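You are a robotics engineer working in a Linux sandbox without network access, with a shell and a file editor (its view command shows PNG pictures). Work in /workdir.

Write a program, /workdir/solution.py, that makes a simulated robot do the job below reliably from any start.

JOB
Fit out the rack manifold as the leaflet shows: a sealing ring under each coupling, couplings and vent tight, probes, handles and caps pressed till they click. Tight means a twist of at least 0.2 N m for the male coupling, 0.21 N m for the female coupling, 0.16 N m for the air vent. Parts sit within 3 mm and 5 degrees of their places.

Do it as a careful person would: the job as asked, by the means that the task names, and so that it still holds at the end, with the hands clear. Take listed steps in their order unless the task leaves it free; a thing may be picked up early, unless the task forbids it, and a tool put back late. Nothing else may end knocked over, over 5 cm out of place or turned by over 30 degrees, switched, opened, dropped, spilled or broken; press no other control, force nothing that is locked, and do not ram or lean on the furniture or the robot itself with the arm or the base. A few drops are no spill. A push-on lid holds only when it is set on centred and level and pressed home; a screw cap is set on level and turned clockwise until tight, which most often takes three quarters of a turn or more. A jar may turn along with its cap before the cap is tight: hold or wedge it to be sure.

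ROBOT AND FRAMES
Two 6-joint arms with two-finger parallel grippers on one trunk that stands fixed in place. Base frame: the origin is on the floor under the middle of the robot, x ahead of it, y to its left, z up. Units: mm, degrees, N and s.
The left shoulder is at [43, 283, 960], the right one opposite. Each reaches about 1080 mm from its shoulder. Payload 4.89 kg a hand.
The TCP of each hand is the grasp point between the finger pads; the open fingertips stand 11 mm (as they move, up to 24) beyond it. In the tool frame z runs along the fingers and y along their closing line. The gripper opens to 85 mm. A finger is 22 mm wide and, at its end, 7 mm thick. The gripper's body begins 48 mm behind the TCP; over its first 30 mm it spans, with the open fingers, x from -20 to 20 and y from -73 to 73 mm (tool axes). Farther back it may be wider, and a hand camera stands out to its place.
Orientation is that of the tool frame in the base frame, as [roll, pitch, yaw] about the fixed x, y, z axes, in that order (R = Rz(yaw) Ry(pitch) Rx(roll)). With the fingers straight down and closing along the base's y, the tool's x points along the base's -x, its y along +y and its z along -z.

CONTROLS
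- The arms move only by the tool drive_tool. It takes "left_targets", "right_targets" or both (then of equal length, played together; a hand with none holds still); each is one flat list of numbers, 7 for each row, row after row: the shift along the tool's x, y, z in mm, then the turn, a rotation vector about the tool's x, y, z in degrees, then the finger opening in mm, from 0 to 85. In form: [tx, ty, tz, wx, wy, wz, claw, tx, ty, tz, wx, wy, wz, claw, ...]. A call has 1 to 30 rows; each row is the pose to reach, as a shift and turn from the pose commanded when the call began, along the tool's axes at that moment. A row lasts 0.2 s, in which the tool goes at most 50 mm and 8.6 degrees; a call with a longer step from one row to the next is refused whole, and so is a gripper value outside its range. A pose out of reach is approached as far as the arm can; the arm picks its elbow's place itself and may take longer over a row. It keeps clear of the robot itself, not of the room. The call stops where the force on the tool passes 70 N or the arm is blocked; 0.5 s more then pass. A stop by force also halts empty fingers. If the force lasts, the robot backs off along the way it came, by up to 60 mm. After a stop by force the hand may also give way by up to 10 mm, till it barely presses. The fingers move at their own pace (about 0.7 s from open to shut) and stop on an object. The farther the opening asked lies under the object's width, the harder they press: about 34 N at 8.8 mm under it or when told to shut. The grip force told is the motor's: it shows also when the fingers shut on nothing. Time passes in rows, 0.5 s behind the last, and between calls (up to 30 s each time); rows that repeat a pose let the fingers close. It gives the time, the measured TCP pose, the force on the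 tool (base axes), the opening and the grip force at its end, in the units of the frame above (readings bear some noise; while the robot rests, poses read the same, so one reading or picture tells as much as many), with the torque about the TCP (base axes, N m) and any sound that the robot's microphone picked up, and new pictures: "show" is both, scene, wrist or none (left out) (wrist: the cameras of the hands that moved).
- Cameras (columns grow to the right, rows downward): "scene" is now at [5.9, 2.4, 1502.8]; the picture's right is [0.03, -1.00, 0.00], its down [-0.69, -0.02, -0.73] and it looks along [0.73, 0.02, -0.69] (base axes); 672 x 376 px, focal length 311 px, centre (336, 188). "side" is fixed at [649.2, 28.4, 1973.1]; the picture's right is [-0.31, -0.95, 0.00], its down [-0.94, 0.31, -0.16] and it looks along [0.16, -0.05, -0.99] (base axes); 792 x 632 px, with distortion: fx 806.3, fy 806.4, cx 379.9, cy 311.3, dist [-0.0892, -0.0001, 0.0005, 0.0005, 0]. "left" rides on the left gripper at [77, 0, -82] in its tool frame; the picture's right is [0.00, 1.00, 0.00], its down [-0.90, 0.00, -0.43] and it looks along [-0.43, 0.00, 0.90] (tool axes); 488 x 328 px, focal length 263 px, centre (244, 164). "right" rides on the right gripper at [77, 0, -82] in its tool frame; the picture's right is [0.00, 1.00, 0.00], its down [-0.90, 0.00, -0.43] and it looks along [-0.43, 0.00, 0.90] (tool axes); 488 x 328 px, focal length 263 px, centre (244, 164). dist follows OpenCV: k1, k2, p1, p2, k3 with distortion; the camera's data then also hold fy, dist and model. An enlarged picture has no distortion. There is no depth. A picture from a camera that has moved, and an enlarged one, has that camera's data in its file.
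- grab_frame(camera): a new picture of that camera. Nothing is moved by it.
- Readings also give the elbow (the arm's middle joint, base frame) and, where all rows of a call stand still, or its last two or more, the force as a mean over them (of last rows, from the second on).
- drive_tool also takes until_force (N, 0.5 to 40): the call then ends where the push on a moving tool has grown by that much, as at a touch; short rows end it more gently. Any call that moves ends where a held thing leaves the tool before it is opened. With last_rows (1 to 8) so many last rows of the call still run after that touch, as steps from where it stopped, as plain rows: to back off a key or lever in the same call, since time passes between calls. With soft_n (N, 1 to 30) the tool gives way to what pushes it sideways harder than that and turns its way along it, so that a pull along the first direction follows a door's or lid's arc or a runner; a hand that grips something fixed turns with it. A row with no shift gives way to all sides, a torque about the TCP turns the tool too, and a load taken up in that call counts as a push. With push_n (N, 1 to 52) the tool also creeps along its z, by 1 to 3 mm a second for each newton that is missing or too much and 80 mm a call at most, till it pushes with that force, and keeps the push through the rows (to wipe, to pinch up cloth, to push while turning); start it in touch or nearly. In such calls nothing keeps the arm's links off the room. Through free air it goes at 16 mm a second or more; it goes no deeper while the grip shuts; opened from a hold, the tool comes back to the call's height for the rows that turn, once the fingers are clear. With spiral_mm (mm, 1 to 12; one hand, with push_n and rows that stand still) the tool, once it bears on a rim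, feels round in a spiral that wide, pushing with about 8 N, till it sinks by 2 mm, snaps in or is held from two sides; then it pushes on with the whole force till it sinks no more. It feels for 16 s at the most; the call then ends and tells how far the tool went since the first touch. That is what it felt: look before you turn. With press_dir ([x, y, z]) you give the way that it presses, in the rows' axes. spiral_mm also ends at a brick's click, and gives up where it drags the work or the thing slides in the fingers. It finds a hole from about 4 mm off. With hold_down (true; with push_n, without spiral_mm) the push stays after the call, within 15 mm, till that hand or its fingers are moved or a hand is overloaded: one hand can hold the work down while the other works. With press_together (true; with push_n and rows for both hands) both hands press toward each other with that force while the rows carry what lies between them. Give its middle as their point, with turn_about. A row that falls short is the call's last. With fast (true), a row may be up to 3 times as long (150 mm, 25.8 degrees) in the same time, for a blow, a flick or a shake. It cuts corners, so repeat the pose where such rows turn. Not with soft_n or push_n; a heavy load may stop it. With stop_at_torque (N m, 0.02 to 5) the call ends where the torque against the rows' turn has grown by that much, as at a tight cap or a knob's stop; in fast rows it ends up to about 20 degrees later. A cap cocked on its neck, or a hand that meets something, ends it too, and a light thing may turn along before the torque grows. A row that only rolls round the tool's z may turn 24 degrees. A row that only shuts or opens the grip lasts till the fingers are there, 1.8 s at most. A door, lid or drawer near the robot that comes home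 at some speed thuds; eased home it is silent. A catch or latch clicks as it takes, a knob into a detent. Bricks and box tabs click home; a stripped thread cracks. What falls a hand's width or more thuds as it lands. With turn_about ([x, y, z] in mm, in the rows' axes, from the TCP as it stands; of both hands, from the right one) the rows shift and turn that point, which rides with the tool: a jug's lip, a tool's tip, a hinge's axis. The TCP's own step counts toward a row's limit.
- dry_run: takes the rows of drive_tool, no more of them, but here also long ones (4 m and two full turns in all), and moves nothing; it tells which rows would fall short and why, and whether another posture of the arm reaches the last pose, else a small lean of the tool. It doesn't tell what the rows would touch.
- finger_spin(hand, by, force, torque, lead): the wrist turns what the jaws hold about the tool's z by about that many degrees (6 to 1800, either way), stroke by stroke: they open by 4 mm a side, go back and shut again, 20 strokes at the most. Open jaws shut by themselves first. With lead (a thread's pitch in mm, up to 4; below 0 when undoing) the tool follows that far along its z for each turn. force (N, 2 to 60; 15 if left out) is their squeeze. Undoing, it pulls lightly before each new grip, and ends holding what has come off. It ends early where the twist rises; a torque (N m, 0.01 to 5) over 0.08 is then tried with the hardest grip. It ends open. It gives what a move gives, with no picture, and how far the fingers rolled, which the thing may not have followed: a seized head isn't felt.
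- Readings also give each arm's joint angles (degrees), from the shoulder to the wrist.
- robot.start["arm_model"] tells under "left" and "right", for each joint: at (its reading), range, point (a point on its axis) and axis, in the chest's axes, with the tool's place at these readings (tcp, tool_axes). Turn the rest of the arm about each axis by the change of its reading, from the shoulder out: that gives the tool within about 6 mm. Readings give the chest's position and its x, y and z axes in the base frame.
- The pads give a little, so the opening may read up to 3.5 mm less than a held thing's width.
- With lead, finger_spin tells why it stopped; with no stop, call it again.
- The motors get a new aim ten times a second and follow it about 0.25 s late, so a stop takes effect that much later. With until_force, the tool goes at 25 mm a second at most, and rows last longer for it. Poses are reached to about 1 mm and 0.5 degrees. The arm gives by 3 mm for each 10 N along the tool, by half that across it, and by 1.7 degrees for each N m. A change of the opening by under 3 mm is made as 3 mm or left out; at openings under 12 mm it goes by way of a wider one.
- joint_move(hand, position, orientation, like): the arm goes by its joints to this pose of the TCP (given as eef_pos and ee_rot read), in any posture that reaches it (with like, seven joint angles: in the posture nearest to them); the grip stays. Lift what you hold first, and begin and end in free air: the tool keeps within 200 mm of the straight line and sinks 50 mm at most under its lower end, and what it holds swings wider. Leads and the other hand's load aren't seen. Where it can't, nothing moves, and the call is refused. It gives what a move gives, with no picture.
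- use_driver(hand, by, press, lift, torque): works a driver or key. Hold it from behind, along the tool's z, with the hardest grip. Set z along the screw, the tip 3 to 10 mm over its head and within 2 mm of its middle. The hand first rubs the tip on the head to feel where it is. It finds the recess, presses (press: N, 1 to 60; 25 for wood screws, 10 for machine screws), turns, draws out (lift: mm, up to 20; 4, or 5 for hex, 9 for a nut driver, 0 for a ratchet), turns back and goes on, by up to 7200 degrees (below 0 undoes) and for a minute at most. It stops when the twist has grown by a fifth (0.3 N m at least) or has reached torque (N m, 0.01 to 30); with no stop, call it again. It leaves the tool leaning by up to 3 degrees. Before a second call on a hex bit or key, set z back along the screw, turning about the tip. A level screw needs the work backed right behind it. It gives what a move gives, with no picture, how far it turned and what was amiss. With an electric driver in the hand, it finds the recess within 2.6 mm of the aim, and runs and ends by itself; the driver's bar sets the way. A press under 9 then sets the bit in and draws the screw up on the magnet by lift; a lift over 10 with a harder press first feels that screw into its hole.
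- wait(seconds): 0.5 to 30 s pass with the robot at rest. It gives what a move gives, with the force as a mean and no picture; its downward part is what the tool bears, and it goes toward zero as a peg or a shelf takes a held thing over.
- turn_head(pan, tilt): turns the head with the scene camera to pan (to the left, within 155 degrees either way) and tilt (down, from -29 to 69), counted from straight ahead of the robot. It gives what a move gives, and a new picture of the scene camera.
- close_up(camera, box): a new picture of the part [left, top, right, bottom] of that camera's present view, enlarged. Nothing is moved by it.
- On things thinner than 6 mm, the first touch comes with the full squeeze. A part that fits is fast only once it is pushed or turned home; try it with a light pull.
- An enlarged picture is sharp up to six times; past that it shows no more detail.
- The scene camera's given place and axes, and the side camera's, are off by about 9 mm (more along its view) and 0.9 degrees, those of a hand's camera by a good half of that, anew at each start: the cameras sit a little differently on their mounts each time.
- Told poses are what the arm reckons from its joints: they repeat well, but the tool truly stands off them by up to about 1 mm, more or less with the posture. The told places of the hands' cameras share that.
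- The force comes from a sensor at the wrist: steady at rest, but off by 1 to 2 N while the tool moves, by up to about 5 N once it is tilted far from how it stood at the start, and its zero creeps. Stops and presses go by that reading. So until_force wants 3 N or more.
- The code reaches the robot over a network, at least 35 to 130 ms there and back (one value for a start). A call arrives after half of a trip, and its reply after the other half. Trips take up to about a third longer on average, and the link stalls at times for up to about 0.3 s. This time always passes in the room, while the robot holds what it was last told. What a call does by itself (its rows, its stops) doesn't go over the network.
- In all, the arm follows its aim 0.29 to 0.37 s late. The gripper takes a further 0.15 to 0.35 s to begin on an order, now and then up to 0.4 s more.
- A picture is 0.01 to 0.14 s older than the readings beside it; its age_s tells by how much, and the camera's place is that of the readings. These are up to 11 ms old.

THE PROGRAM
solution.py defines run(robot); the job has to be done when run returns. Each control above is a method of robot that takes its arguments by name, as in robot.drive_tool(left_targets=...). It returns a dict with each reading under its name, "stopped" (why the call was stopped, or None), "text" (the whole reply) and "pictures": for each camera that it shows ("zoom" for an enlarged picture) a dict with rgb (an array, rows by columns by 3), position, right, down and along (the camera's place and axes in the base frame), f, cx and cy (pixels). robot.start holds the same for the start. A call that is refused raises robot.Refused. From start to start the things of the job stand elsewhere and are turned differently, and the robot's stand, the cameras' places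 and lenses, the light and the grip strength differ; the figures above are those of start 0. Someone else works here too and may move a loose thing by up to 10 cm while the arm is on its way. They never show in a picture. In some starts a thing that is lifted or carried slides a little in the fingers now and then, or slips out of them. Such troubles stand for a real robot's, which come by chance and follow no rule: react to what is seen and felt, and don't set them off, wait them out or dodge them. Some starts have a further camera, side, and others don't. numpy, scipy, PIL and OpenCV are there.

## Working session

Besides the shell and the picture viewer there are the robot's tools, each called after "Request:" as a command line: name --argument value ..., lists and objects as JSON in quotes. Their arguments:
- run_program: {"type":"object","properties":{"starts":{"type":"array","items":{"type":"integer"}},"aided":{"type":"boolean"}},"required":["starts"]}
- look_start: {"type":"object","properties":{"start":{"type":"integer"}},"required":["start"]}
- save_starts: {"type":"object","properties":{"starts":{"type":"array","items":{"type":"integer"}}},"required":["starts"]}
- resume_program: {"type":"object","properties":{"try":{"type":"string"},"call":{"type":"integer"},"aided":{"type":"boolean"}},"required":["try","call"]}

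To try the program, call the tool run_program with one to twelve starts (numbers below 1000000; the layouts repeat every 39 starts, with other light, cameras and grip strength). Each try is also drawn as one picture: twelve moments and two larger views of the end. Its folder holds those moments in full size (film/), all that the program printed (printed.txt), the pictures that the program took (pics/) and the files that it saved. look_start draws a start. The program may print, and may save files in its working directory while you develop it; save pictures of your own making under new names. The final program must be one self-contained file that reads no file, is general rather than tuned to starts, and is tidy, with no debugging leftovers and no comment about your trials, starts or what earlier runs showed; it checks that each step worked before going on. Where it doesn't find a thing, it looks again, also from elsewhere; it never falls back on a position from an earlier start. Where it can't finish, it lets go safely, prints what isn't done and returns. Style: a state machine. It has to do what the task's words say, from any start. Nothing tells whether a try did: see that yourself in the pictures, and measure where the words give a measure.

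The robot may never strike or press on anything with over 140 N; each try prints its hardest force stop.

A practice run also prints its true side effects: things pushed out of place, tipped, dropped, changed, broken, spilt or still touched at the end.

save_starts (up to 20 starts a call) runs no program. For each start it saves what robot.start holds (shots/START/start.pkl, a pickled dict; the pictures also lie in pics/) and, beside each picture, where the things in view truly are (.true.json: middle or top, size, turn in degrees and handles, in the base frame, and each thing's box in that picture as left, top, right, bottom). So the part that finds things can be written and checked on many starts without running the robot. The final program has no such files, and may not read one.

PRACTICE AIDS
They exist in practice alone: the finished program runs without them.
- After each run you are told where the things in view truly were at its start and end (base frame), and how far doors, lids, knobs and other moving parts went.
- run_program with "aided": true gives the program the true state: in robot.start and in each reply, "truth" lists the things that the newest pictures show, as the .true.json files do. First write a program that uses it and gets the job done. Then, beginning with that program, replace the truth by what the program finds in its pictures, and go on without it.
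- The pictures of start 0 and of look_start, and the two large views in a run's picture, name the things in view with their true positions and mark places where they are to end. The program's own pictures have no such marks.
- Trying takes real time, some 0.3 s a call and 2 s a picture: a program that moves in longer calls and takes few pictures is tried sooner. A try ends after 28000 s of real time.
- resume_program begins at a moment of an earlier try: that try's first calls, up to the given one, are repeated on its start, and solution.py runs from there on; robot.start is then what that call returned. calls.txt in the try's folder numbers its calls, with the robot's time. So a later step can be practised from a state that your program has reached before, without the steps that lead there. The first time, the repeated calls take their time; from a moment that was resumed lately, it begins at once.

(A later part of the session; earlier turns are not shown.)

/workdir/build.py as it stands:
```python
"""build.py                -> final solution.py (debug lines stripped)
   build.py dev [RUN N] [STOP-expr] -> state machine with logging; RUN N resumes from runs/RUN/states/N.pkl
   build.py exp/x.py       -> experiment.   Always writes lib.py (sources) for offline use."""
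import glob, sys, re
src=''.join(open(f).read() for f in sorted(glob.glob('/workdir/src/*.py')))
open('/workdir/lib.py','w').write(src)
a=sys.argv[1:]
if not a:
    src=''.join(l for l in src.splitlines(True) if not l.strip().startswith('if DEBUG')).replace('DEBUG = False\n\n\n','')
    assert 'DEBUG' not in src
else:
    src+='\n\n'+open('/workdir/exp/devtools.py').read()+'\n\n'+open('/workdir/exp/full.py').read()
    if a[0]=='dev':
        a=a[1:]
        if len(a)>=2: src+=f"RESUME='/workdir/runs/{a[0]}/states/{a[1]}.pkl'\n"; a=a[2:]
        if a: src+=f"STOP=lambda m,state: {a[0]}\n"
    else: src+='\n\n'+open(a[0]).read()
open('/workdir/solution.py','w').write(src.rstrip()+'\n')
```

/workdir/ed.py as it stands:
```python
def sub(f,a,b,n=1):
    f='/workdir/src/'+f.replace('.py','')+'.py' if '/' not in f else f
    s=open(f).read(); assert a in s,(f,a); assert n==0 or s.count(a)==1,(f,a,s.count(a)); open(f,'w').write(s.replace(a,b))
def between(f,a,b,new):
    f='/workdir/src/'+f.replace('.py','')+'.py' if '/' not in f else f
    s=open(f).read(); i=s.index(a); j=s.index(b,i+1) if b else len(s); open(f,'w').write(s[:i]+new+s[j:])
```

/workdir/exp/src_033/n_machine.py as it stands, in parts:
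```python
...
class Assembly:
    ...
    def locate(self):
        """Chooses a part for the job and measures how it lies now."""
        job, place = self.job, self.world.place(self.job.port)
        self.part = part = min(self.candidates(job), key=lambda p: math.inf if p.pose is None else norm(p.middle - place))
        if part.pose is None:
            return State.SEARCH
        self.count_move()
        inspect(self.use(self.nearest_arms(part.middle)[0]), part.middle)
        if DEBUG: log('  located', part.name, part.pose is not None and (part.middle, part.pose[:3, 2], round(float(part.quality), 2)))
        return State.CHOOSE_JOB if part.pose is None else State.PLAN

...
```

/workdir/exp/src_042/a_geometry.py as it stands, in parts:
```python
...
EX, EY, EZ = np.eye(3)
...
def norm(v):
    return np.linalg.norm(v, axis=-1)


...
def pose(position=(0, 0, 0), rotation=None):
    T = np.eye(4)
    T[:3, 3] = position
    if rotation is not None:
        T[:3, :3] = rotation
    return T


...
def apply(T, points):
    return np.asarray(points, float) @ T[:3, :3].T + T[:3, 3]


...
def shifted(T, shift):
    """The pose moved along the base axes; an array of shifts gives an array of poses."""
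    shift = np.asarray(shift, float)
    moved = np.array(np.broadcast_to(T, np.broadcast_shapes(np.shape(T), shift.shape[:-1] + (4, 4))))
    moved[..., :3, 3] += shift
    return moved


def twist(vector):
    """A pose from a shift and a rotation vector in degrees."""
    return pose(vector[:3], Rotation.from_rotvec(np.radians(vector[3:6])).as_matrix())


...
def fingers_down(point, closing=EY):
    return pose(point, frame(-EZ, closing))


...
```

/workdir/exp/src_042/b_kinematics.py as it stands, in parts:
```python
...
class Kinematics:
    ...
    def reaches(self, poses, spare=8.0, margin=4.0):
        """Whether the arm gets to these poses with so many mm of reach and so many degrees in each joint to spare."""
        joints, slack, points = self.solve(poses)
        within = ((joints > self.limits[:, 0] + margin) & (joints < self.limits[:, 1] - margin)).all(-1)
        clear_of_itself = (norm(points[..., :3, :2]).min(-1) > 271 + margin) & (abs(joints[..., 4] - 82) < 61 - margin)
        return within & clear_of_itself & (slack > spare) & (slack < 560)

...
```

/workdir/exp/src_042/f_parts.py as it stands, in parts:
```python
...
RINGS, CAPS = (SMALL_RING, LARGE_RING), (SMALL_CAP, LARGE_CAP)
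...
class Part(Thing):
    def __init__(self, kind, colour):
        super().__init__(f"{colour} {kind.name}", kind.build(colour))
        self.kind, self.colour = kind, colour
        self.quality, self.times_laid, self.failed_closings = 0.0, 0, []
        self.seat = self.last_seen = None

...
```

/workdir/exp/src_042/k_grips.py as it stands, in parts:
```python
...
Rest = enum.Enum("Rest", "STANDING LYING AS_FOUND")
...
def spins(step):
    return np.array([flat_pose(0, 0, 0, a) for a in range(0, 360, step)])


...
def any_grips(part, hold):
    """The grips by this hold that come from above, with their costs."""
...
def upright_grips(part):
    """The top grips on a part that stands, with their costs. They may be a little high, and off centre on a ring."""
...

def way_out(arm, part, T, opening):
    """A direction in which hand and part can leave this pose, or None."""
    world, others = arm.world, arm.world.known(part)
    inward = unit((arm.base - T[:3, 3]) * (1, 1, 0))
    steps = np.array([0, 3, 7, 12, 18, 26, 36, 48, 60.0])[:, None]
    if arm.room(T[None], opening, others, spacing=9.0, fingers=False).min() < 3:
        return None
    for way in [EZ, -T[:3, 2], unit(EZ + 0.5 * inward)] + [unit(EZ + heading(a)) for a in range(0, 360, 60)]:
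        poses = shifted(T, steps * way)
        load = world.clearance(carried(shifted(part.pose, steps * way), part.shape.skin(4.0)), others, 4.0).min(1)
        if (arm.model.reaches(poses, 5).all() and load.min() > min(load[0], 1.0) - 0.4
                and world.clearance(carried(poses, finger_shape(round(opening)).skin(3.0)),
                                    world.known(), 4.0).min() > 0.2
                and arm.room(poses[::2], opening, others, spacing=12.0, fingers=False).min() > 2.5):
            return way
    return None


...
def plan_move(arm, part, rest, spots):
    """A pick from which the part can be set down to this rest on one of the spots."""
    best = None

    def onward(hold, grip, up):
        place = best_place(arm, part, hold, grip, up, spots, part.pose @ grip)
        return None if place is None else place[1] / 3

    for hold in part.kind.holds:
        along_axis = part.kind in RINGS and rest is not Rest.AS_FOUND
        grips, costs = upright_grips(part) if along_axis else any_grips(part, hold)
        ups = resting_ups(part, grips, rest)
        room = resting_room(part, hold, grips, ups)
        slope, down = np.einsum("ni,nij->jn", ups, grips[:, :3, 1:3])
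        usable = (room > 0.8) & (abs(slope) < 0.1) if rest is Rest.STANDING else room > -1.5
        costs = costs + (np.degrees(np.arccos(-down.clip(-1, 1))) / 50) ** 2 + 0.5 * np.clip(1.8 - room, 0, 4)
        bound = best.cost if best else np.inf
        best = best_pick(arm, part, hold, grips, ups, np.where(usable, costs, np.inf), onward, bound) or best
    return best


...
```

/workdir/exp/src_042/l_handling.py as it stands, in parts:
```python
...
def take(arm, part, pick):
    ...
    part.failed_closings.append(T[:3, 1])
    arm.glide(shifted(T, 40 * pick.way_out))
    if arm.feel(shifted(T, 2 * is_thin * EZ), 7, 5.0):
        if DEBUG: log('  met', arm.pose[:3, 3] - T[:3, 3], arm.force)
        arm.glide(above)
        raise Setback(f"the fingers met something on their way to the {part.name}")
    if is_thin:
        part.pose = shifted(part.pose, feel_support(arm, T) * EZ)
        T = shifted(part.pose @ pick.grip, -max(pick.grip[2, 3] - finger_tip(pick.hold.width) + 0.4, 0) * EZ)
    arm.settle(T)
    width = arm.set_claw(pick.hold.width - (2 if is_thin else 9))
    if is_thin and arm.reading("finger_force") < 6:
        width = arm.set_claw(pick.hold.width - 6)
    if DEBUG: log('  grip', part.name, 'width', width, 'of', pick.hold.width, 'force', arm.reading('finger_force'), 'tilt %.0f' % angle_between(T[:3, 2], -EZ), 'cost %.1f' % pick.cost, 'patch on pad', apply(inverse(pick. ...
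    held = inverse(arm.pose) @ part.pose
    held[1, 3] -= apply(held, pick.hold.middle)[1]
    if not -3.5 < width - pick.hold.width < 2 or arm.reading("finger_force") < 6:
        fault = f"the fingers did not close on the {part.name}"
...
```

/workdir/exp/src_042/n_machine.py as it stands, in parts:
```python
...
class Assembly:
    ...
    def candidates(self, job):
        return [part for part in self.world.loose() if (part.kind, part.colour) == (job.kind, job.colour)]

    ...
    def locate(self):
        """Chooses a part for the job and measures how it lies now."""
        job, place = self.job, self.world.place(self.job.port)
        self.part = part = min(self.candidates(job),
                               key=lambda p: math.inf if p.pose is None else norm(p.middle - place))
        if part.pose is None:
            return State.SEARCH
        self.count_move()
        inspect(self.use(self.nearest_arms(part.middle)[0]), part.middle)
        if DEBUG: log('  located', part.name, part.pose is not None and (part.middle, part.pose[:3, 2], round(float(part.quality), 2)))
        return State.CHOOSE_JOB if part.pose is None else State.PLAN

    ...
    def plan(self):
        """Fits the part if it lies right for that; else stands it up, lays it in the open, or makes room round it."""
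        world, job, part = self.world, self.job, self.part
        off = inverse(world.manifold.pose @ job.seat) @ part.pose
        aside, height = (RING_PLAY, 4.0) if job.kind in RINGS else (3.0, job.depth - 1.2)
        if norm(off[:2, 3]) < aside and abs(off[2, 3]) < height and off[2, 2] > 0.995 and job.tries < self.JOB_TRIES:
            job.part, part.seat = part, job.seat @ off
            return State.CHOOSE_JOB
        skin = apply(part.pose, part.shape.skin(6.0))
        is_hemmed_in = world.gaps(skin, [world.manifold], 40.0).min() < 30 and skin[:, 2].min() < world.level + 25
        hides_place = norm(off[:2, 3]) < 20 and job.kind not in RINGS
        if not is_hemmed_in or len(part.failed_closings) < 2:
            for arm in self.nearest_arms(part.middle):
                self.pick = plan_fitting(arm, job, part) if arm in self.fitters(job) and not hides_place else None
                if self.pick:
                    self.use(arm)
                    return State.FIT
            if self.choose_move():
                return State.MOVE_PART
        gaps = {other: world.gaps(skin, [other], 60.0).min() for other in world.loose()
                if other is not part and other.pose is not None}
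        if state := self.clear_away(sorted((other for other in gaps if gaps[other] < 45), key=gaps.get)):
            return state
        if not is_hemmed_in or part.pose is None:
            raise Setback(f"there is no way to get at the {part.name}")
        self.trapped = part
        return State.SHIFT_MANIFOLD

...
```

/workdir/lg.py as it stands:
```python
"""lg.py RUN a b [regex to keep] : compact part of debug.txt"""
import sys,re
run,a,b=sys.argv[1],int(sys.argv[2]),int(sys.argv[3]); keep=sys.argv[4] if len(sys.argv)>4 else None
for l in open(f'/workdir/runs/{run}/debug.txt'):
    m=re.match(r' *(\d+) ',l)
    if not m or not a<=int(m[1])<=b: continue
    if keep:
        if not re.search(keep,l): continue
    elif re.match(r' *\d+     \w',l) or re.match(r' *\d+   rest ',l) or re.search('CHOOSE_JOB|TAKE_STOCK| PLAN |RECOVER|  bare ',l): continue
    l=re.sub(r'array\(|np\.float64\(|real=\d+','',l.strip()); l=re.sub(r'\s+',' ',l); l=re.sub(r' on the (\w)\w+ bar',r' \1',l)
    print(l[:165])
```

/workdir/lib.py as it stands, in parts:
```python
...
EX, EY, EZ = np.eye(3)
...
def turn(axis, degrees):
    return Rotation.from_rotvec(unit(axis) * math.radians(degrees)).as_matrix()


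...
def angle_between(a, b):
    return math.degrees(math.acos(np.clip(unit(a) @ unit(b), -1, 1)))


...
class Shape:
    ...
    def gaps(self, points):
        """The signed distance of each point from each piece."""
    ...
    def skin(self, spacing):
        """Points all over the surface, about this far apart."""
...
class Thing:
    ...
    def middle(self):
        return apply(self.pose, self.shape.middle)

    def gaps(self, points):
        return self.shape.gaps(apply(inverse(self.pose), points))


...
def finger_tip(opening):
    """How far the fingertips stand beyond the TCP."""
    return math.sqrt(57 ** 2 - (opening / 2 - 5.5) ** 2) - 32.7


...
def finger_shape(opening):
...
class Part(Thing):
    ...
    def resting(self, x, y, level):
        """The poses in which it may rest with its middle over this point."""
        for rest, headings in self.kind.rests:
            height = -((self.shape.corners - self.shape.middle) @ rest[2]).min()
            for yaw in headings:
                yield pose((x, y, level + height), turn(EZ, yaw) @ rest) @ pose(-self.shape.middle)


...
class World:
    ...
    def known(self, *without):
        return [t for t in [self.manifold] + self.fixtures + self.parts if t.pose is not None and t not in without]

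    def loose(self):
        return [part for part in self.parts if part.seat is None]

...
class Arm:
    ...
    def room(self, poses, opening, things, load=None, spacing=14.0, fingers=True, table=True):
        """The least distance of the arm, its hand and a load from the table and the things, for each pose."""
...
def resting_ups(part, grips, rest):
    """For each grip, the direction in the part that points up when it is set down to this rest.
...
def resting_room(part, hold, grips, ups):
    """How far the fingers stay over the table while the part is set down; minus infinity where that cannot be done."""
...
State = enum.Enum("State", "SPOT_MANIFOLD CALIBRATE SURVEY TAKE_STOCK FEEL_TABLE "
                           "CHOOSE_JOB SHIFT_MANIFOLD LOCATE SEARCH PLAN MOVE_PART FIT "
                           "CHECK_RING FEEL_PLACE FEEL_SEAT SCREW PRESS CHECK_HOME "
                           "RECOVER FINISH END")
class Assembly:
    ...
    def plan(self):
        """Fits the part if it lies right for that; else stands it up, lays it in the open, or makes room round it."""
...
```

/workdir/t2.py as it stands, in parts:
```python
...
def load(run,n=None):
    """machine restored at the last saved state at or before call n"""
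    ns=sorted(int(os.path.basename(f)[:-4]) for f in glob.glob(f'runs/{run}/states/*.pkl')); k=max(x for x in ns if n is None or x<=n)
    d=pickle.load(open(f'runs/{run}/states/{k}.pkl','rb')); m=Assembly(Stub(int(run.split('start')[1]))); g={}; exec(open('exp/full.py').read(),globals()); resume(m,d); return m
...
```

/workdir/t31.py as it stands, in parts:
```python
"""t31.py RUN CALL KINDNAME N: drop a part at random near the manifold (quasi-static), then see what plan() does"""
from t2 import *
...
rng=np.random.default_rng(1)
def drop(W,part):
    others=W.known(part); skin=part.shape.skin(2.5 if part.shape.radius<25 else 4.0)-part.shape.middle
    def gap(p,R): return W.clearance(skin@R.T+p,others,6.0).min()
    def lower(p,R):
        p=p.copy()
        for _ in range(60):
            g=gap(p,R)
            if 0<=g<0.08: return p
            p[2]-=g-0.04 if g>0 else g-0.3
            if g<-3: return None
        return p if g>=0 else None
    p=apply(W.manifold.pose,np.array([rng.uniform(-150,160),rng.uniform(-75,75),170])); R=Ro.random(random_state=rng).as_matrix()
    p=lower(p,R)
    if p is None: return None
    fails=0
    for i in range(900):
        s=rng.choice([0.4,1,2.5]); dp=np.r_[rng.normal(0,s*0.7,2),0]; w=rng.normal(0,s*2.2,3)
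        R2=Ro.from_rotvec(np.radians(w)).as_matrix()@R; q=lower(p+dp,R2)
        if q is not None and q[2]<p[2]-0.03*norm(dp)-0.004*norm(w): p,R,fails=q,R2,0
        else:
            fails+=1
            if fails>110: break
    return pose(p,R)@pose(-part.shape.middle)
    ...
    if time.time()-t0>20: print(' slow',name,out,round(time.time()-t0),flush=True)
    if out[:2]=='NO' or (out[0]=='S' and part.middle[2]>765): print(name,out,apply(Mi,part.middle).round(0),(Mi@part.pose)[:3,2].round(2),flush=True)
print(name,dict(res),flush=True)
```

```bash
cd /workdir && cat > e_tmp.py <<'E'
from ed import *
sub('src/k_grips.py','''def way_out(arm, part, T, opening):''','''def corner_grips(part):
    """The grips on a flat ring by the lowest corners of leaning pads, which reach farther, with their costs."""
    leans, tip = (-42, -32, -22, -12, 12, 22, 32, 42), finger_tip(part.kind.holds[0].width)
    grips = [spins(10) @ fingers_down((0, 0, 0.45 + 2 * math.sin(math.radians(abs(lean))))) @ twist((0, 0, 0, 0, lean, 0))
             @ pose((math.copysign(9, lean), 0, -tip)) for lean in leans]
    costs = [6 + (lean / 15) ** 2 if part.pose[2, 2] > 0.9999 else np.inf for lean in leans]
    return np.concatenate(grips), np.repeat(costs, len(grips[0]))


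def way_out(arm, part, T, opening):''')
sub('src/k_grips.py','''        along_axis = part.kind in RINGS and rest is not Rest.AS_FOUND
        grips, costs = upright_grips(part) if along_axis else any_grips(part, hold)
''','''        if part.kind in RINGS and rest is not Rest.AS_FOUND:
            grips, costs = upright_grips(part) if rest is Rest.STANDING else corner_grips(part)
        else:
            grips, costs = any_grips(part, hold)
''')
sub('src/l_handling.py','''        T = shifted(part.pose @ pick.grip, -max(pick.grip[2, 3] - finger_tip(pick.hold.width) + 0.4, 0) * EZ)
''','''        tips = apply(pick.grip, finger_shape(round(pick.hold.width)).corners)[:, 2].min()
        T = shifted(part.pose @ pick.grip, -max(tips + 0.4, 0) * EZ)
''')
sub('src/f_parts.py','''        self.quality, self.times_laid, self.failed_closings = 0.0, 0, []''','''        self.quality, self.times_laid, self.times_given_up, self.failed_closings = 0.0, 0, 0, []''')
sub('src/n_machine.py','''        self.part = part = min(self.candidates(job),
                               key=lambda p: math.inf if p.pose is None else norm(p.middle - place))
''','''        self.part = part = min(self.candidates(job), key=lambda p: math.inf if p.pose is None
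                               else norm(p.middle - place) + 1000 * p.times_given_up)
''')
sub('src/n_machine.py','''        if not is_hemmed_in or part.pose is None:
''','''        if not is_hemmed_in or part.pose is None:
            part.times_given_up += 1
''')
E
python3 e_tmp.py; grep -n "def twist" -A6 src/a_geometry.py; grep -n "def fingers_down" -A5 src/*.py; cat t2.py | head -30; grep -n "def snapshot" -A22 exp/*.py | cut -c1-220 | head -30; ls runs/042_start103/states | sort -n | tr '\n' ' ' | cut -c1-200
```

```text
77:def twist(vector):
78-    """A pose from a shift and a rotation vector in degrees."""
79-    return pose(vector[:3], Rotation.from_rotvec(np.radians(vector[3:6])).as_matrix())
80-
81-
82-def untwist(T):
83-    return np.r_[T[:3, 3], np.degrees(Rotation.from_matrix(T[:3, :3]).as_rotvec())]
src/a_geometry.py:93:def fingers_down(point, closing=EY):
src/a_geometry.py-94-    return pose(point, frame(-EZ, closing))
src/a_geometry.py-95-
src/a_geometry.py-96-
src/a_geometry.py-97-def heading(degrees):
src/a_geometry.py-98-    return np.array([math.cos(math.radians(degrees)), math.sin(math.radians(degrees)), 0.0])
from dev import *
import sys,lib,time
exec(open('exp/devtools.py').read())
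class Stub:
    def __init__(s,n): s.start=pickle.load(open(f'/workdir/shots/{n%39}/start.pkl','rb'))
def load(run,n=None):
    """machine restored at the last saved state at or before call n"""
    ns=sorted(int(os.path.basename(f)[:-4]) for f in glob.glob(f'runs/{run}/states/*.pkl')); k=max(x for x in ns if n is None or x<=n)
    d=pickle.load(open(f'runs/{run}/states/{k}.pkl','rb')); m=Assembly(Stub(int(run.split('start')[1]))); g={}; exec(open('exp/full.py').read(),globals()); resume(m,d); return m
def show(W):
    for p in W.parts: print(p.name, None if p.pose is None else (p.middle, p.pose[:3,2], round(float(p.quality),2)))
def views_at(run,m,ns):
    """Views of the hand cameras at these call numbers (nearest picture at or before)"""
    pf=picfiles('runs/'+run); out=[]; keep=dict(m.link.readings); st={}
    for n,name,kw,r in calls('runs/'+run):
        st.update({k:v for k,v in r.items() if k!='pictures'})
        if n in ns and n in pf and kw.get('camera') in('left','right'):
            p=dict(list(r['pictures'].values())[0]); p['rgb']=np.array(Image.open(pf[n]).convert('RGB'))
            m.link.readings.update(st); a=m.arms[kw['camera']=='right']; out.append(a.camera.develop(p))
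    m.link.readings=keep
    return out
exp/dev_027.py:2822:def snapshot(W,arms,n=0):
exp/dev_027.py-2823-    names={id(RING_TRAY):'ring',id(SOCKET_TRAY):'socket',id(CARTON):'carton',id(LEAFLET):'leaflet'}
exp/dev_027.py-2824-    d=dict(n=n,level=W.level,table=W.table,manifold=W.manifold.pose,fixtures=[(f.name,names[id(f.shape)],f.pose) for f in W.fixtures],
exp/dev_027.py-2825-           parts=[{k:v for k,v in p.__dict__.items() if k not in('kind','shape')} for p in W.parts])
exp/dev_027.py-2826-    for a in arms: d[a.name]=(a.camera.mount,a.camera.balance,a.load and ([p.shape for p in W.parts].index(a.load.shape),a.load.pose),a.aim,a.claw,(a.offset,a.heights))
exp/dev_027.py-2827-    return d
exp/dev_027.py-2828-def checkpoint(robot,W,arms,tag=''):
exp/dev_027.py-2829-    _pickle.dump(snapshot(W,arms,robot._n),open(f'state{robot._n}.pkl','wb')); print('CHECKPOINT',robot._n,tag,'t',arms[0].link.readings['clock'],'real',round(_time.time()-robot._t))
exp/dev_027.py-2830-def say(tag,r,arm):
exp/dev_027.py-2831-    print(tag,'| n',arm.link.robot._n,'t',r.get('clock'),'stop',r.get('stopped'),'pos',arm.pose[:3,3],'F',arm.force,'tq',arm.reading('wrist_torque'),'open',arm.opening,'grip',arm.reading('finger_force
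exp/dev_027.py-2832-          {k:v for k,v in r.items() if not k.startswith(('left','right','chest','head','clock','stopped','text','pictures','truth'))})
exp/dev_027.py-2833-def truth(r,name): return [(t['name'],t['centre'],t['yaw'],t['tilt']) for t in r.get('truth',[]) if name in t['name']]
exp/dev_027.py-2834-def pack(v): return dict(rgb=v.rgb,told=v.told,mount=v.mount,f=v.f,centre=v.centre,size=v.size,balance=v.balance,gripper=[(t.name,t.pose,[(p.paint,p.corners,p.is_round) for p in t.shape.pieces]) for t
exp/dev_027.py-2835-
exp/dev_027.py-2836-
exp/dev_027.py-2837-def keep(tag,view,part,before,T,tool):
exp/dev_027.py-2838-    _pickle.dump((tag,_LOG[1]._n,{k:v for k,v in pack(view).items() if k!='rgb'},part.kind.name,part.colour,before,T,tool),_KEEP); _KEEP.flush()
exp/dev_027.py-2839-def stock(m):
exp/dev_027.py-2840-    for p in m.world.loose(): log('   ',p.name, None if p.pose is None else (p.middle.round(1), p.pose[:3,2], round(float(p.quality),2)))
exp/dev_027.py-2841-_last=[None]
exp/dev_027.py-2842-def trace(m,state):
exp/dev_027.py-2843-    if state is State.TAKE_STOCK and _last[0] is state: return
exp/dev_027.py-2844-    _last[0]=state
--
exp/devtools.py:39:def snapshot(W,arms,n=0):
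exp/devtools.py-40-    names={id(RING_TRAY):'ring',id(SOCKET_TRAY):'socket',id(CARTON):'carton',id(LEAFLET):'leaflet'}
exp/devtools.py-41-    d=dict(n=n,level=W.level,table=W.table,manifold=W.manifold.pose,fixtures=[(f.name,names[id(f.shape)],f.pose) for f in W.fixtures],
exp/devtools.py-42-           parts=[{k:v for k,v in p.__dict__.items() if k not in('kind','shape')} for p in W.parts])
exp/devtools.py-43-    for a in arms: d[a.name]=(a.camera.mount,a.camera.balance,a.load and ([p.shape for p in W.parts].index(a.load.shape),a.load.pose),a.aim,a.claw,(a.offset,a.heights))
exp/devtools.py-44-    return d
97.pkl 247.pkl 287.pkl 321.pkl 348.pkl 362.pkl 397.pkl 428.pkl 434.pkl 440.pkl 455.pkl 497.pkl 503.pkl 509.pkl 515.pkl 532.pkl 574.pkl 580.pkl 586.pkl 592.pkl 607.pkl 647.pkl 653.pkl 659.pkl 665.pkl 6
```

```bash
cd /workdir && python3 build.py dev >/dev/null; cat > t43.py <<'E'
from t2 import *
for x,y in [(957,21),(1000,0),(1050,0),(1100,0),(1150,0),(1100,-300),(1150,400),(420,0),(450,-550)]:
    m=load('042_start103',428); W=m.world; m.use=lambda a:a
    job=next(j for j in m.jobs if not j.done); m.job=job
    m.part=part=min(m.candidates(job),key=lambda p:p.middle[2]); part.pose=next(part.resting(x,y,W.level))
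    m.clear_away=lambda parts:None
    t0=time.time()
    try: out=m.plan().name
    except Setback as s: out='NOWAY'
    if out!='NOWAY':
        T=part.pose@m.pick.grip
        print(x,y,out,m.arm.name,'tilt %.0f'%angle_between(T[:3,2],-EZ),'cost %.1f'%m.pick.cost,'low %.2f'%(apply(T,finger_shape(29).corners)[:,2].min()-W.level),'t %.1f'%(time.time()-t0))
    else: print(x,y,out)
print(W.table, W.AREA)
E
python3 t43.py; python3 -c "
from t2 import *
print(finger_shape(29).corners[:,2].max(), finger_tip(29), finger_shape(24).corners[:,2].max(), finger_tip(24.4))"; sed -n 1,140p src/g_world.py
```

```text
957 21 MOVE_PART left tilt 22 cost 11.4 low 0.46 t 0.2
1000 0 NOWAY
1050 0 NOWAY
1100 0 NOWAY
1150 0 NOWAY
1100 -300 MOVE_PART right tilt 42 cost 17.9 low 0.46 t 0.1
1150 400 NOWAY
420 0 FIT left tilt 0 cost 5.9 low 0.46 t 0.8
450 -550 FIT left tilt 0 cost 6.0 low 0.46 t 1.2
[[    1.      -0.   -1155.  ]
 [    0.99     0.12 -1214.3 ]
 [    0.       1.    -645.  ]
 [    0.71     0.71 -1255.11]
 [   -1.      -0.01   397.13]
 [   -0.71    -0.71  -123.74]
 [   -1.       0.     400.  ]
 [   -1.       0.01   398.3 ]
 [   -0.71     0.71   -81.32]
 [   -0.2     -0.98  -501.08]
 [    0.      -1.    -625.  ]
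 [   -0.45     0.89  -306.34]
 [   -0.52     0.86  -239.84]
 [    0.87    -0.5  -1215.01]
 [    0.71    -0.71 -1149.05]
 [    0.37    -0.93  -904.05]
 [    0.45    -0.89  -968.22]] [[ 400. -720.]
 [1160.  720.]]
23.58498911788115 23.58498911788115 23.928173200271964 23.90485844872328


# ---------------------------------------------------------------------------
# What is known of the table and the things on it
# ---------------------------------------------------------------------------

DEBUG = False


class World:
    AREA = np.array([(400.0, -720.0), (1160.0, 720.0)])
    MISTAKEN_FOR = {"red": ("red",), "blue": ("blue",), "brass": ("brass", "orange", "tan"),
                    "orange": ("orange", "brass", "tan", "red"), "green": ("green", "brass"),
                    "white": ("white", "steel", "tan", "print", "hand")}

    def __init__(self):
        self.level = 740.0
        self.manifold = Thing("manifold", manifold_shape())
        self.fixtures, self.reserved = [], []
        self.table = ConvexHull(list(itertools.product(*self.AREA.T))).equations
        self.parts = make_parts()

    def known(self, *without):
        return [t for t in [self.manifold] + self.fixtures + self.parts if t.pose is not None and t not in without]

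    def loose(self):
        return [part for part in self.parts if part.seat is None]

    def place(self, port):
        return apply(self.manifold.pose, port.top)

    def move_manifold(self, T):
        self.manifold.pose = T
        for part in self.parts:
            if part.seat is not None:
                part.pose = T @ part.seat

    def gaps(self, points, things, limit=25.0):
        """The distance of each point from these things, up to the limit."""
        flat = np.reshape(points, (-1, 3))
        gaps = np.full(len(flat), limit)
        low, high = flat.min(0), flat.max(0)
        for thing in things:
            if norm(thing.middle - thing.middle.clip(low, high)) < thing.shape.radius + limit:
                local = apply(inverse(thing.pose), flat)
                near = ((local > thing.shape.low - limit) & (local < thing.shape.high + limit)).all(1)
                gaps[near] = np.minimum(gaps[near], thing.shape.gaps(local[near]).min(-1))
        return gaps.reshape(np.shape(points)[:-1])

    def clearance(self, points, things, limit=25.0):
        return np.minimum(self.gaps(points, things, limit), points[..., 2] - self.level)

    def on_table(self, points, margin):
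        return (points[..., :2] @ self.table[:, :2].T + self.table[:, 2] < -margin).all(-1)

    def sights(self, views, point, *without):
        """The views that show this point best, one for each eye, each with its hidden pixels."""
        def worth(view):
            centred = 1 - (abs(view.project(point) / view.size * 2 - 1) ** 4).max()
            return view.scale(point) * centred
        best = {tuple(np.round(v.eye / 20)): v for v in sorted((v for v in views if v.shows(point, 2)), key=worth)}
        return [(view, hidden_from(view, point, self.known(*without)))
                for view in sorted(best.values(), key=worth)[::-1][:3]]

    def settle(self, part, start, sights, thorough=False):
        """The part's best pose near this one, how good it is and how much of it is in sight."""
        lean = 2 if part.kind in RINGS else 18 if len(sights) > 1 else 6
        slack = (8, 8, 6 if len(sights) > 1 else 2, lean, lean, 25)
        pivot = pose(apply(start, part.shape.middle))
        tilts = [(0, 0)] + [(a, b) for a in (-22, 0, 22) for b in (-22, 0, 22) if thorough and (a or b)]
        results = []
        for a, b in tilts:
            T = pivot @ twist([0, 0, 2 * bool(a or b), a, b, 0]) @ inverse(pivot) @ start
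            T = refine(part.shape, T, sights, slack)
            quality, seen = judge(part.shape, T, sights)
            sunk = -self.clearance(apply(T, part.shape.skin(5.0)), [self.manifold] + self.fixtures, 3.0).min()
            results.append((T, quality - 0.05 * max(sunk - 2.5, 0) - 0.01 * bool(a or b), seen))
        return max(results, key=lambda r: r[1])

    def rested(self, part):
        """The pose near the part's own in which it rests flat on what is under it, or None."""
        up = part.pose[2, :3]
        sides = [EY, -EY] if part.kind is HANDLE else [] if part.kind in (MALE, FEMALE) else [unit(up * (1, 1, 0))]
        ups = [EZ, -EZ] + sides
        level = part.pose[:3, :3] @ max(ups, key=lambda way: way @ up)
        lean = angle_between(level, EZ)
        T = pose(part.middle, turn(np.cross(level, EZ), lean) @ part.pose[:3, :3]) @ pose(-part.shape.middle)
        points = apply(T, part.shape.corners)
        sole = points[points[:, 2] < points[:, 2].min() + 0.3]
        sole = (sole + sole.mean(0)) / 2
        drop = self.clearance(sole, [self.manifold] + self.fixtures, 6.0).min()
        return shifted(T, -drop * EZ) if lean < (25 if part.kind in RINGS else 14) and abs(drop) < 5 else None

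    def centre_post(self, ring):
        """Shifts the tray so that the post which bears this ring stands right under it."""
        for tray in (fixture for fixture in self.fixtures if fixture.name == "tray"):
            for post in tray.shape.pieces[1:]:
                off = ring.middle - apply(tray.pose, post.middle + post.half[2] * EZ)
                if norm(off[:2]) < 6.5 and -1 < off[2] < 7:
                    tray.pose = shifted(tray.pose, off * (1, 1, 0))

    def tidy(self, part, views):
        """Turns a measured pose the way the part's ends show, and lays it flat where the pictures allow that."""
        sights = self.sights(views, part.middle, part)
        if part.kind in RINGS:
            self.centre_post(part)
        elif part.kind is PROBE and sights:
            T, quality, _ = self.settle(part, part.pose @ part.end_for_end(), sights)
            as_it_is, other_way = stand_out(part.shape, (part.pose, T), sights)
            if DEBUG: log('  ends', part.name, '%.2f %.2f' % (as_it_is, other_way), 'q %.2f %.2f' % (part.quality, quality))
            if quality > part.quality - 0.15 and other_way > as_it_is:
                part.pose, part.quality = T, quality
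        T = self.rested(part)
        if T is not None:
            afloat, T = (refine(part.shape, T, sights, slack, (2, 1.5, 1)) for slack in (LEVEL, FLAT))
            alone = self.gaps(apply(T, part.shape.skin(4.0)) + 3 * EZ, self.known(part)).min() > 2.5
            quality = judge(part.shape, afloat, sights)[0]
            if DEBUG: log('  rest', part.name, apply(T, part.shape.middle) - part.middle, 'lean %.1f' % angle_between(T[2, :3], part.pose[2, :3]), 'q %.2f -> %.2f' % (part.quality, quality), alone)
            if quality > part.quality - (0.25 if alone else 0.07):
                part.pose, part.quality = T, quality
        if part.kind in CAPS and sights and is_reversed(part, sights):
            part.pose = part.pose @ part.end_for_end()

    def displaced(self, view):
        """The fixed things in whose place this view shows bare table."""
        hand = cover(view, [apply(t.pose, piece.corners) for t in view.gripper for piece in t.shape.pieces], 4)
        bare = (view.contrasts["table"] > 0.5) & (view.colours[..., 1] > 0.55) & ~hand
        for thing in [self.manifold] + [fixture for fixture in self.fixtures if fixture.name != "leaflet"]:
            tops = [piece for piece in thing.shape.pieces if piece.half[0] > 50 and piece.half[1] > 15]
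            points = np.vstack([piece.middle + (piece.half - (8, 8, 0)) * (level_shifts(1, 0.2) + EZ)
                                for piece in tops])
            share = lookup(bare, view.project(apply(thing.pose, points))).mean()
            if DEBUG and share > 0.01: log('  bare', thing.name, '%.2f' % share)
            if share > (0.25 if thing is self.manifold else 0.15):
                yield thing

    def confirm(self, views):
        """Measures the loose parts that two of these views should show; those that have gone become unknown."""
        for part in self.loose():
            sights = self.sights(views, part.middle, part) if part.pose is not None else []
```

```bash
cd /workdir && cat > t44.py <<'E'
from t2 import *
m=load('042_start103',428); W=m.world; m.use=lambda a:a
job=next(j for j in m.jobs if not j.done); m.job=job
m.part=part=min(m.candidates(job),key=lambda p:p.middle[2])
print([(f.name,f.pose[:2,3].round()) for f in W.fixtures]); print([(p.name,p.middle.round()) for p in W.loose() if p.middle[0]>880])
for x,y in [(957,21),(1000,0),(1050,0),(1100,0)]:
    part.pose=next(part.resting(x,y,W.level))
    g,c=corner_grips(part); P=part.pose@g; a=m.arms[0]
    ok=a.model.reaches(P,10).reshape(8,-1); room=a.room(P,41,W.known(part),spacing=9.0,fingers=False).reshape(8,-1)
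    print(x,ok.sum(1),np.where(ok,room,-99).max(1).round(0), resting_room(part,part.kind.holds[0],g,resting_ups(part,g,Rest.LYING)).reshape(8,-1)[:,0].round(1))
E
python3 t44.py; cat src/b_kinematics.py | sed -n 8,70p
```

```text
[('tray', array([784., 296.])), ('tray', array([ 801., -280.])), ('carton', array([949., 520.])), ('carton', array([779., 530.])), ('carton', array([ 948., -519.])), ('carton', array([ 779., -528.])), ('leaflet', array([1000.,  -47.]))]
[('blue handle', array([931., 253., 748.])), ('blue small cap', array([ 950., -153.,  750.])), ('blue large cap', array([ 904., -334.,  754.])), ('orange large ring', array([958.,  21., 742.]))]
957 [12 12  8  0  0  6 10 10] [ 16.  22.  21. -99. -99.  25.  25.  18.] [3.3 3.3 3.3 3.3 3.3 3.3 3.3 3.3]
1000 [8 4 0 0 0 0 2 6] [  4.  10. -99. -99. -99. -99.  -1.   9.] [3.3 3.3 3.3 3.3 3.3 3.3 3.3 3.3]
1050 [0 0 0 0 0 0 0 0] [-99. -99. -99. -99. -99. -99. -99. -99.] [3.3 3.3 3.3 3.3 3.3 3.3 3.3 3.3]
1100 [0 0 0 0 0 0 0 0] [-99. -99. -99. -99. -99. -99. -99. -99.] [3.3 3.3 3.3 3.3 3.3 3.3 3.3 3.3]

    def __init__(self, model, chest):
        point, axis = np.array(model["point"]), np.array(model["axis"])
        self.mirror = np.array([1.0, -np.sign(point[0, 1]), 1.0])
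        self.base = (point[0] + chest) * self.mirror
        self.limits = np.array(model["range"])[[0, 1, 3, 4, 5, 6]]
        across = unit(axis[1])
        in_plane = lambda v: norm(v - (v @ across) * across)
        self.upper = in_plane(point[3] - point[1])
        self.fore = in_plane(point[4] - point[3])
        self.side = abs((point[5] - point[0]) @ across)
        self.wrist_side = abs((point[5] - point[4]) @ across)
        tcp = np.array(model["tcp"])
        self.wrist = abs((tcp - point[5]) @ unit(axis[5]))
        self.hand = abs((tcp - point[5]) @ unit(axis[6]))

    def solve(self, poses):
        """Joint angles, spare reach in mm, and the wrist and elbow points for an array of poses."""
        T = np.asarray(poses)
        x, z = T[..., :3, 0] * self.mirror, T[..., :3, 2] * self.mirror
        centre = T[..., :3, 3] * self.mirror - self.hand * z - self.base
        span = np.maximum(norm(centre[..., :2]), self.side + 1)
        q1 = np.arctan2(centre[..., 1], centre[..., 0]) - np.arcsin(self.side / span)
        out = np.stack([np.cos(q1), np.sin(q1), 0 * q1], -1)
        across = np.cross(EZ, out)
        q5 = np.arccos(np.clip((z * across).sum(-1), -1, 1))
        link = unit(np.cross(z, across))
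        pitch = np.arctan2(-link[..., 2], (link * out).sum(-1))
        knuckle = centre - self.wrist * link
        r, h = (knuckle * out).sum(-1), knuckle[..., 2]
        reach = np.hypot(r, h)
        bend = (reach ** 2 - self.upper ** 2 - self.fore ** 2) / (2 * self.upper * self.fore)
        q3 = np.arccos(np.clip(bend, -1, 1))
        q2 = np.arctan2(r, h) - np.arctan2(self.fore * np.sin(q3), self.upper + self.fore * np.cos(q3))
        q6 = np.arctan2((np.cross(-link, x) * z).sum(-1), -(link * x).sum(-1))
        joints = np.degrees(np.stack([q1, q2, q3, q2 + q3 - pitch, q5, q6], -1))
        elbow = self.upper * (np.sin(q2)[..., None] * out + np.cos(q2)[..., None] * EZ)
        points = np.stack([centre, knuckle, knuckle - self.wrist_side * across, elbow], -2)
        return joints, self.upper + self.fore - reach, (points + self.base) * self.mirror

    def reaches(self, poses, spare=8.0, margin=4.0):
        """Whether the arm gets to these poses with so many mm of reach and so many degrees in each joint to spare."""
        joints, slack, points = self.solve(poses)
        within = ((joints > self.limits[:, 0] + margin) & (joints < self.limits[:, 1] - margin)).all(-1)
        clear_of_itself = (norm(points[..., :3, :2]).min(-1) > 271 + margin) & (abs(joints[..., 4] - 82) < 61 - margin)
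        return within & clear_of_itself & (slack > spare) & (slack < 560)

    def forward(self, joints):
        q1, q2, q3, q4, q5, q6 = joints
        out = heading(q1)
        across = np.cross(EZ, out)
        ray = lambda a: math.sin(math.radians(a)) * out + math.cos(math.radians(a)) * EZ
        link = ray(q2 + q3 - q4 + 90)
        z = turn(link, 90 - q5) @ -ray(q2 + q3 - q4)
        x = turn(z, q6) @ -link
        position = (self.base + self.upper * ray(q2) + self.fore * ray(q2 + q3) + self.side * across
                    + self.wrist * link + self.hand * z)
        x, z = x * self.mirror, z * self.mirror
        return pose(position * self.mirror, np.stack([x, np.cross(z, x), z], -1))
```

```bash
cd /workdir && cat > e_tmp.py <<'E'
from ed import *
between('src/k_grips.py','def corner_grips(part):','def way_out(arm','''def corner_grips(part):
    """The grips on a flat ring by the lowest corners of leaning pads, which reach farther, with their costs."""
    tip, grips, costs = finger_tip(part.kind.holds[0].width), [], []
    for lean, side in itertools.product((12, 22, 32, 42, 52), (1, -1)):
        corner = fingers_down((0, 0, 0.45 + 2 * math.sin(math.radians(lean))))
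        grips.append(spins(10) @ corner @ pose((0, 0, 0), turn(EY, side * lean)) @ pose((9 * side, 0, -tip)))
        costs.append(6 + (lean / 15) ** 2 if part.pose[2, 2] > 0.9999 else np.inf)
    return np.concatenate(grips), np.repeat(costs, len(grips[0]))


''')
E
python3 e_tmp.py; grep -n "def way_out" -B14 src/k_grips.py | head -20; python3 build.py dev 042_start103 428 "all(j.done for j in m.jobs[:4])"; python3 t43.py | head -8
```

```text
83-    costs = [2 * higher + abs(aside) if stands else np.inf for higher, aside in ways]
84-    return np.concatenate(grips), np.repeat(costs, len(grips[0]))
85-
86-
87-def corner_grips(part):
88-    """The grips on a flat ring by the lowest corners of leaning pads, which reach farther, with their costs."""
89-    tip, grips, costs = finger_tip(part.kind.holds[0].width), [], []
90-    for lean, side in itertools.product((12, 22, 32, 42, 52), (1, -1)):
91-        corner = fingers_down((0, 0, 0.45 + 2 * math.sin(math.radians(lean))))
92-        grips.append(spins(10) @ corner @ pose((0, 0, 0), turn(EY, side * lean)) @ pose((9 * side, 0, -tip)))
93-        costs.append(6 + (lean / 15) ** 2 if part.pose[2, 2] > 0.9999 else np.inf)
94-    return np.concatenate(grips), np.repeat(costs, len(grips[0]))
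95-
96-
97:def way_out(arm, part, T, opening):
957 21 MOVE_PART left tilt 22 cost 11.4 low 0.46 t 0.2
1000 0 NOWAY
1050 0 NOWAY
1100 0 NOWAY
1150 0 NOWAY
1100 -300 MOVE_PART right tilt 42 cost 17.9 low 0.46 t 0.1
1150 400 NOWAY
420 0 FIT left tilt 0 cost 5.9 low 0.46 t 0.8
```

Request:
resume_program --try "042_start103" --call 428

```text
start 103: the program ran to its end; ended at 696 s after 126 calls; force stops 0; side effects: none; picture: runs/043_start103/film.png
truly, at the start (base frame, mm): rack manifold middle [790.0, 17.0, 777.0], turned -90.0 degrees; small sealing ring middle [724.0, 239.0, 761.0], turned -89.0 degrees; large sealing ring middle [723.0, 294.0, 761.0], turned -89.0 degrees; small sealing ring middle [786.0, 241.0, 761.0], turned -89.0 degrees; large sealing ring middle [785.0, 296.0, 761.0], turned -89.0 degrees; male coupling middle [659.0, 70.0, 752.0], turned 16.0 degrees; small dust cap middle [951.0, -153.0, 750.0], turned -123.0 degrees; female coupling middle [672.0, -157.0, 754.0], turned -33.0 degrees; large dust cap middle [905.0, -335.0, 754.0], turned 18.0 degrees; temperature probe middle [905.0, 45.0, 749.0], turned 49.0 degrees; valve handle middle [932.0, 252.0, 747.0], turned -31.0 degrees; male coupling middle [796.0, -389.0, 752.0], turned 168.0 degrees; small dust cap middle [934.0, -15.0, 750.0], turned 144.0 degrees; female coupling middle [839.0, -181.0, 761.0], turned 90.0 degrees; large dust cap middle [602.0, -211.0, 747.0], turned -77.0 degrees; temperature probe middle [729.0, 414.0, 749.0], turned -176.0 degrees
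truly, at the end (base frame, mm): rack manifold middle [790.0, 17.0, 777.0], turned -90.0 degrees; small sealing ring middle [748.0, 45.0, 806.0], turned -71.0 degrees; large sealing ring middle [832.0, -20.0, 806.0], turned -124.0 degrees; small sealing ring middle [832.0, 45.0, 806.0], turned -119.0 degrees; large sealing ring middle [748.0, -20.0, 806.0], turned 31.0 degrees; male coupling middle [659.0, 70.0, 752.0], turned 16.0 degrees; small dust cap middle [951.0, -153.0, 750.0], turned -123.0 degrees; female coupling middle [672.0, -157.0, 754.0], turned -33.0 degrees; large dust cap middle [905.0, -335.0, 754.0], turned 18.0 degrees; temperature probe middle [562.0, 179.0, 749.0], turned 143.0 degrees; valve handle middle [932.0, 252.0, 747.0], turned -31.0 degrees; male coupling middle [796.0, -389.0, 752.0], turned 168.0 degrees; small dust cap middle [487.0, -18.0, 750.0], turned -129.0 degrees; female coupling middle [839.0, -181.0, 761.0], turned 90.0 degrees; large dust cap middle [602.0, -211.0, 747.0], turned -77.0 degrees; temperature probe middle [729.0, 414.0, 749.0], turned -176.0 degrees
left: ['red male coupling on the return bar', 'blue male coupling on the supply bar', 'red female coupling on the return bar'] setbacks 1
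```

```bash
cd /workdir; python3 lg.py 043_start103 430 560 | cut -c1-200 | head -48
```

```text
432 SPOT_MANIFOLD left t=524 
432 LOCATE left orange large ring r t=524 
438 located orange large ring ([957.85, 20.99, 741.52]), [0., 0., 1.]), 0.92)
438 moves left False None 11.3
438 MOVE_PART left t=532 
440 pre-grasp orange large ring q 0.97 seen 1.00 moved 0.2 turn 0.0
443 support drop 1.7 error 0.2
445 grip orange large ring width 28.8 of 29 force 18.4 tilt 22 cost 11.3 patch on pad [-8.92 -0. -0.19] miss [-0.3 0.41 0.45]
448 in hand orange large ring q 0.57 near 0.96 far 0.96 shift 0.8 [-1.27 0.11 0.33] axis [-1.14 -0.24 -0.45]
450 in hand orange large ring q 0.57 near 0.97 far 0.96 shift 0.8 [-1.47 0.08 0.56] axis [-1.04 -0.13 -0.41]
452 set down orange large ring False dz -2.4 F [-0.7 -0.4 2.3] tilt 22 [ 479.33 -139.64 768.97]
455 LOCATE left orange large ring r t=558 
461 located orange large ring ([721.89, 294.21, 761.52]), [-0., 0., 1.]), 0.79)
461 FIT left t=564 
463 place orange large ring r [0.15 0. 0. ] q 0.91
465 pre-grasp orange large ring q 0.94 seen 1.00 moved 0.1 turn 0.0
468 support drop 10.5 error 0.1
470 grip orange large ring width 28.8 of 29 force 18.4 tilt 0 cost 0.3 patch on pad [ 0. 0. -2.4] miss [-0.02 -0.08 -0. ]
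473 in hand orange large ring q 0.67 near 0.79 far 0.79 shift 0.3 [ 0.14 0.15 -0.65] axis [ 0. -0. -0.]
475 in hand orange large ring q 0.67 near 0.76 far 0.81 shift 0.4 [ 0.15 0.17 -0.84] axis [0. 0. 0.]
477 lowered orange large ring r [-0.2 0.11 -0.45]
480 CHECK_RING left t=595 
482 place orange large ring r [-0.09 -0.01 0. ] q 0.75
482 ring [-0.75 -0.7 0. ] q 0.50
482 LOCATE left orange large ring s t=597 
489 located orange large ring ([ 480.32, -139.36, 741.52]), [ 0., -0., 1.]), 0.92)
489 FIT right t=610 
491 place orange large ring s [0.1 0.06 0. ] q 0.92
493 pre-grasp orange large ring q 0.88 seen 1.00 moved 0.4 turn 0.0
496 support drop 1.8 error 0.2
501 grip orange large ring width 28.4 of 29 force 17.0 tilt 0 cost 5.8 patch on pad [ 0. 0. -0.95] miss [-0.39 -0.65 0.35]
504 in hand orange large ring q 0.46 near 0.80 far 0.88 shift 0.8 [-0.07 0.81 0.14] axis [-0. -0. 0.]
505 SETBACK FIT orange large ring s | the right arm was stopped: stopped in row 9 (right hand): the held thing left the tool; the commanded pose is now the measured 
505 SEARCH right t=634 
517 gone red small cap [500.28 0.03 750.22] q 0.00 was 0.00
517 identify [486.29 -19.41 746.12] [('red male coupling', 0.18), 1.0)), ('red large cap', 0.2), 0.99)), ('red small cap', 0.95), 1.0))]
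517 identify [487.42 30.28 746.12] [('orange large ring', 0.92), 1.0))]
517 cap end red small cap side 1 facing 0.98 ratio 1.00
517 LOCATE right orange large ring s t=646 
528 cap end red small cap side 1 facing 0.97 ratio 1.00
528 located orange large ring ([487.91, 31.97, 741.52]), [-0., 0., 1.]), 0.91)
528 FIT left t=662 
532 place orange large ring s [-0.14 -0.11 0. ] q 0.90
534 pre-grasp orange large ring q 0.91 seen 1.00 moved 0.2 turn 0.0
537 support drop 1.9 error 0.2
541 grip orange large ring width 28.8 of 29 force 18.5 tilt 0 cost 5.7 patch on pad [ 0. 0. -0.95] miss [0.06 0.12 0.25]
544 in hand orange large ring q 0.76 near 0.82 far 0.85 shift 0.2 [-0.22 0.13 -0.02] axis [-0. -0. -0.]
546 in hand orange large ring q 0.89 near 0.93 far 0.93 shift 0.2 [ 0.07 0.18 -0.17] axis [0. 0. 0.]
```

```bash
cd /workdir && nproc && python3 - <<'E'
s=open('t31.py').read()
s=s.replace('"""t31.py RUN CALL KINDNAME N: drop a part at random near the manifold','"""t45.py RUN CALL KINDNAME N: drop a part at random anywhere on the table')
s=s.replace("p=apply(W.manifold.pose,np.array([rng.uniform(-150,160),rng.uniform(-75,75),170]))","p=np.array([rng.uniform(430,1080),rng.uniform(-520,520),930.])")
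s=s.replace("m.clear_away=lambda parts:None\n    t0=time.time()\n    try: out=m.plan().name\n    except Setback as s: out='NOWAY'",
"""def clear(parts):
        for p in parts[:1]: p.pose=None; return State.CHOOSE_JOB
    m.clear_away=clear
    t0=time.time()
    try:
        out='CHOOSE_JOB'
        for _ in range(4):
            if out=='CHOOSE_JOB': m.part=part; out=m.plan().name
    except Setback as s: out='NOWAY'""")
s=s.replace("print(name,out,apply(Mi,part.middle).round(0),(Mi@part.pose)[:3,2].round(2),flush=True)","print(name,out,part.middle.round(0),part.pose[:3,2].round(1),[(f.name,round(float(g))) for f in W.fixtures+[W.manifold] if (g:=W.gaps(apply(part.pose,part.shape.skin(4.0)),[f],60.).min())<60],flush=True)")
open('t45.py','w').write(s)
E
cat > mc2.sh <<'E'
export OMP_NUM_THREADS=1 OPENBLAS_NUM_THREADS=1
( timeout 270 python3 t45.py 042_start103 247 "small ring" 70; timeout 270 python3 t45.py 042_start103 247 "handle" 40 ) > /tmp/mc1.txt 2>&1 &
( timeout 270 python3 t45.py 042_start108 260 "large ring" 70; timeout 270 python3 t45.py 042_start108 260 "small cap" 40 ) > /tmp/mc2.txt 2>&1 &
wait
E
bash mc2.sh; cut -c1-170 /tmp/mc1.txt /tmp/mc2.txt
```

```text
2
small ring NOWAY [ 977. -209.  742.] [-0. -0.  1.] [('leaflet', 2)]
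small ring NOWAY [1025. -430.  742.] [-0.  0.  1.] [('carton', 13)]
small ring NOWAY [988.  -7. 742.] [-0.  0.  1.] [('leaflet', 2)]
small ring NOWAY [1044. -364.  752.] [0. 1. 0.] []
small ring NOWAY [ 977. -226.  742.] [-0.  0.  1.] [('leaflet', 1)]
small ring NOWAY [995. 133. 742.] [-0.  0.  1.] [('leaflet', 2)]
small ring NOWAY [1011. -164.  794.] [-0.  0.  1.] [('leaflet', 0)]
small ring NOWAY [1054. -189.  872.] [-0.  0.  1.] [('leaflet', 0)]
small ring {'FIT': 26, 'MOVE_PART': 33, 'NOWAY': 8, 'SHIFT_MANIFOLD': 3}
handle NOWAY [865. 467. 748.] [ 1.   0.1 -0.1] [('carton', 5), ('carton', 11)]
handle NOWAY [1032. -513.  748.] [-0.8 -0.6 -0. ] [('carton', 3)]
handle NOWAY [838. 439. 748.] [-0.4  0.9 -0.1] [('tray', 42), ('carton', 25), ('carton', 3)]
handle NOWAY [1033. -478.  748.] [ 0.1  1.  -0.1] [('carton', 4)]
handle {'MOVE_PART': 30, 'NOWAY': 4, 'FIT': 3, 'SHIFT_MANIFOLD': 3}
large ring NOWAY [1058.  174.  741.] [-0.  0.  1.] [('leaflet', 5)]
large ring NOWAY [1064. -289.  741.] [ 0. -0.  1.] [('leaflet', 8)]
large ring NOWAY [ 989. -235.  741.] [-0.  0.  1.] [('leaflet', 3)]
large ring NOWAY [ 982. -134.  741.] [-0. -0.  1.] [('leaflet', 2)]
large ring {'FIT': 50, 'MOVE_PART': 11, 'SHIFT_MANIFOLD': 5, 'NOWAY': 4}
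small cap NOWAY [999. 165. 750.] [ 0.3  0.9 -0. ] [('leaflet', 2)]
small cap {'MOVE_PART': 32, 'FIT': 7, 'NOWAY': 1}
```

```bash
cd /workdir && cat runs/04[2]_*/debug.txt runs/039_*/debug.txt runs/035_*/debug.txt | grep -o "heard.*" | sort | uniq -c | sort -rn | head; cp -r src exp/src_044; python3 build.py dev; python3 namecheck.py | cut -c1-100
```

```text
    284 heard snap
      6 heard thud
unused local at in misses
unused local scale in stand_out
unused local palette in stand_out
unused local light in find_rims
undefined self in top
unused local outline in identify
unused local margin in identify
unused local colour in take_stock
unused local height in is_reversed
unused local first in swing
unused local last in swing
unused local height in lifted
unused local least in route
unused local out in vantage
unused local band in spot_manifold
unused local colours in leads
unused local stands in upright_grips
unused local penalty in best_pick
unused local M in bar_grips
unused local poses in bar_grips
unused local places in plan_drag
unused local ways in plan_drag
unused local shapes in restore
unused local names in snapshot
undefined _KEEP in keep
unused globals ['checkpoint', 'say', 'setup', 'truth']
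unused methods ['calibrate', 'check_home', 'check_ring', 'choose_job', 'feel_place', 'feel_seat', 'f
unknown attrs ['ALL_SETBACKS', 'JOB_MOVES', 'JOB_SETBACKS', 'JOB_TRIES', 'ROWS', 'ROW_DEGREES', 'ROW
unused attrs []
```

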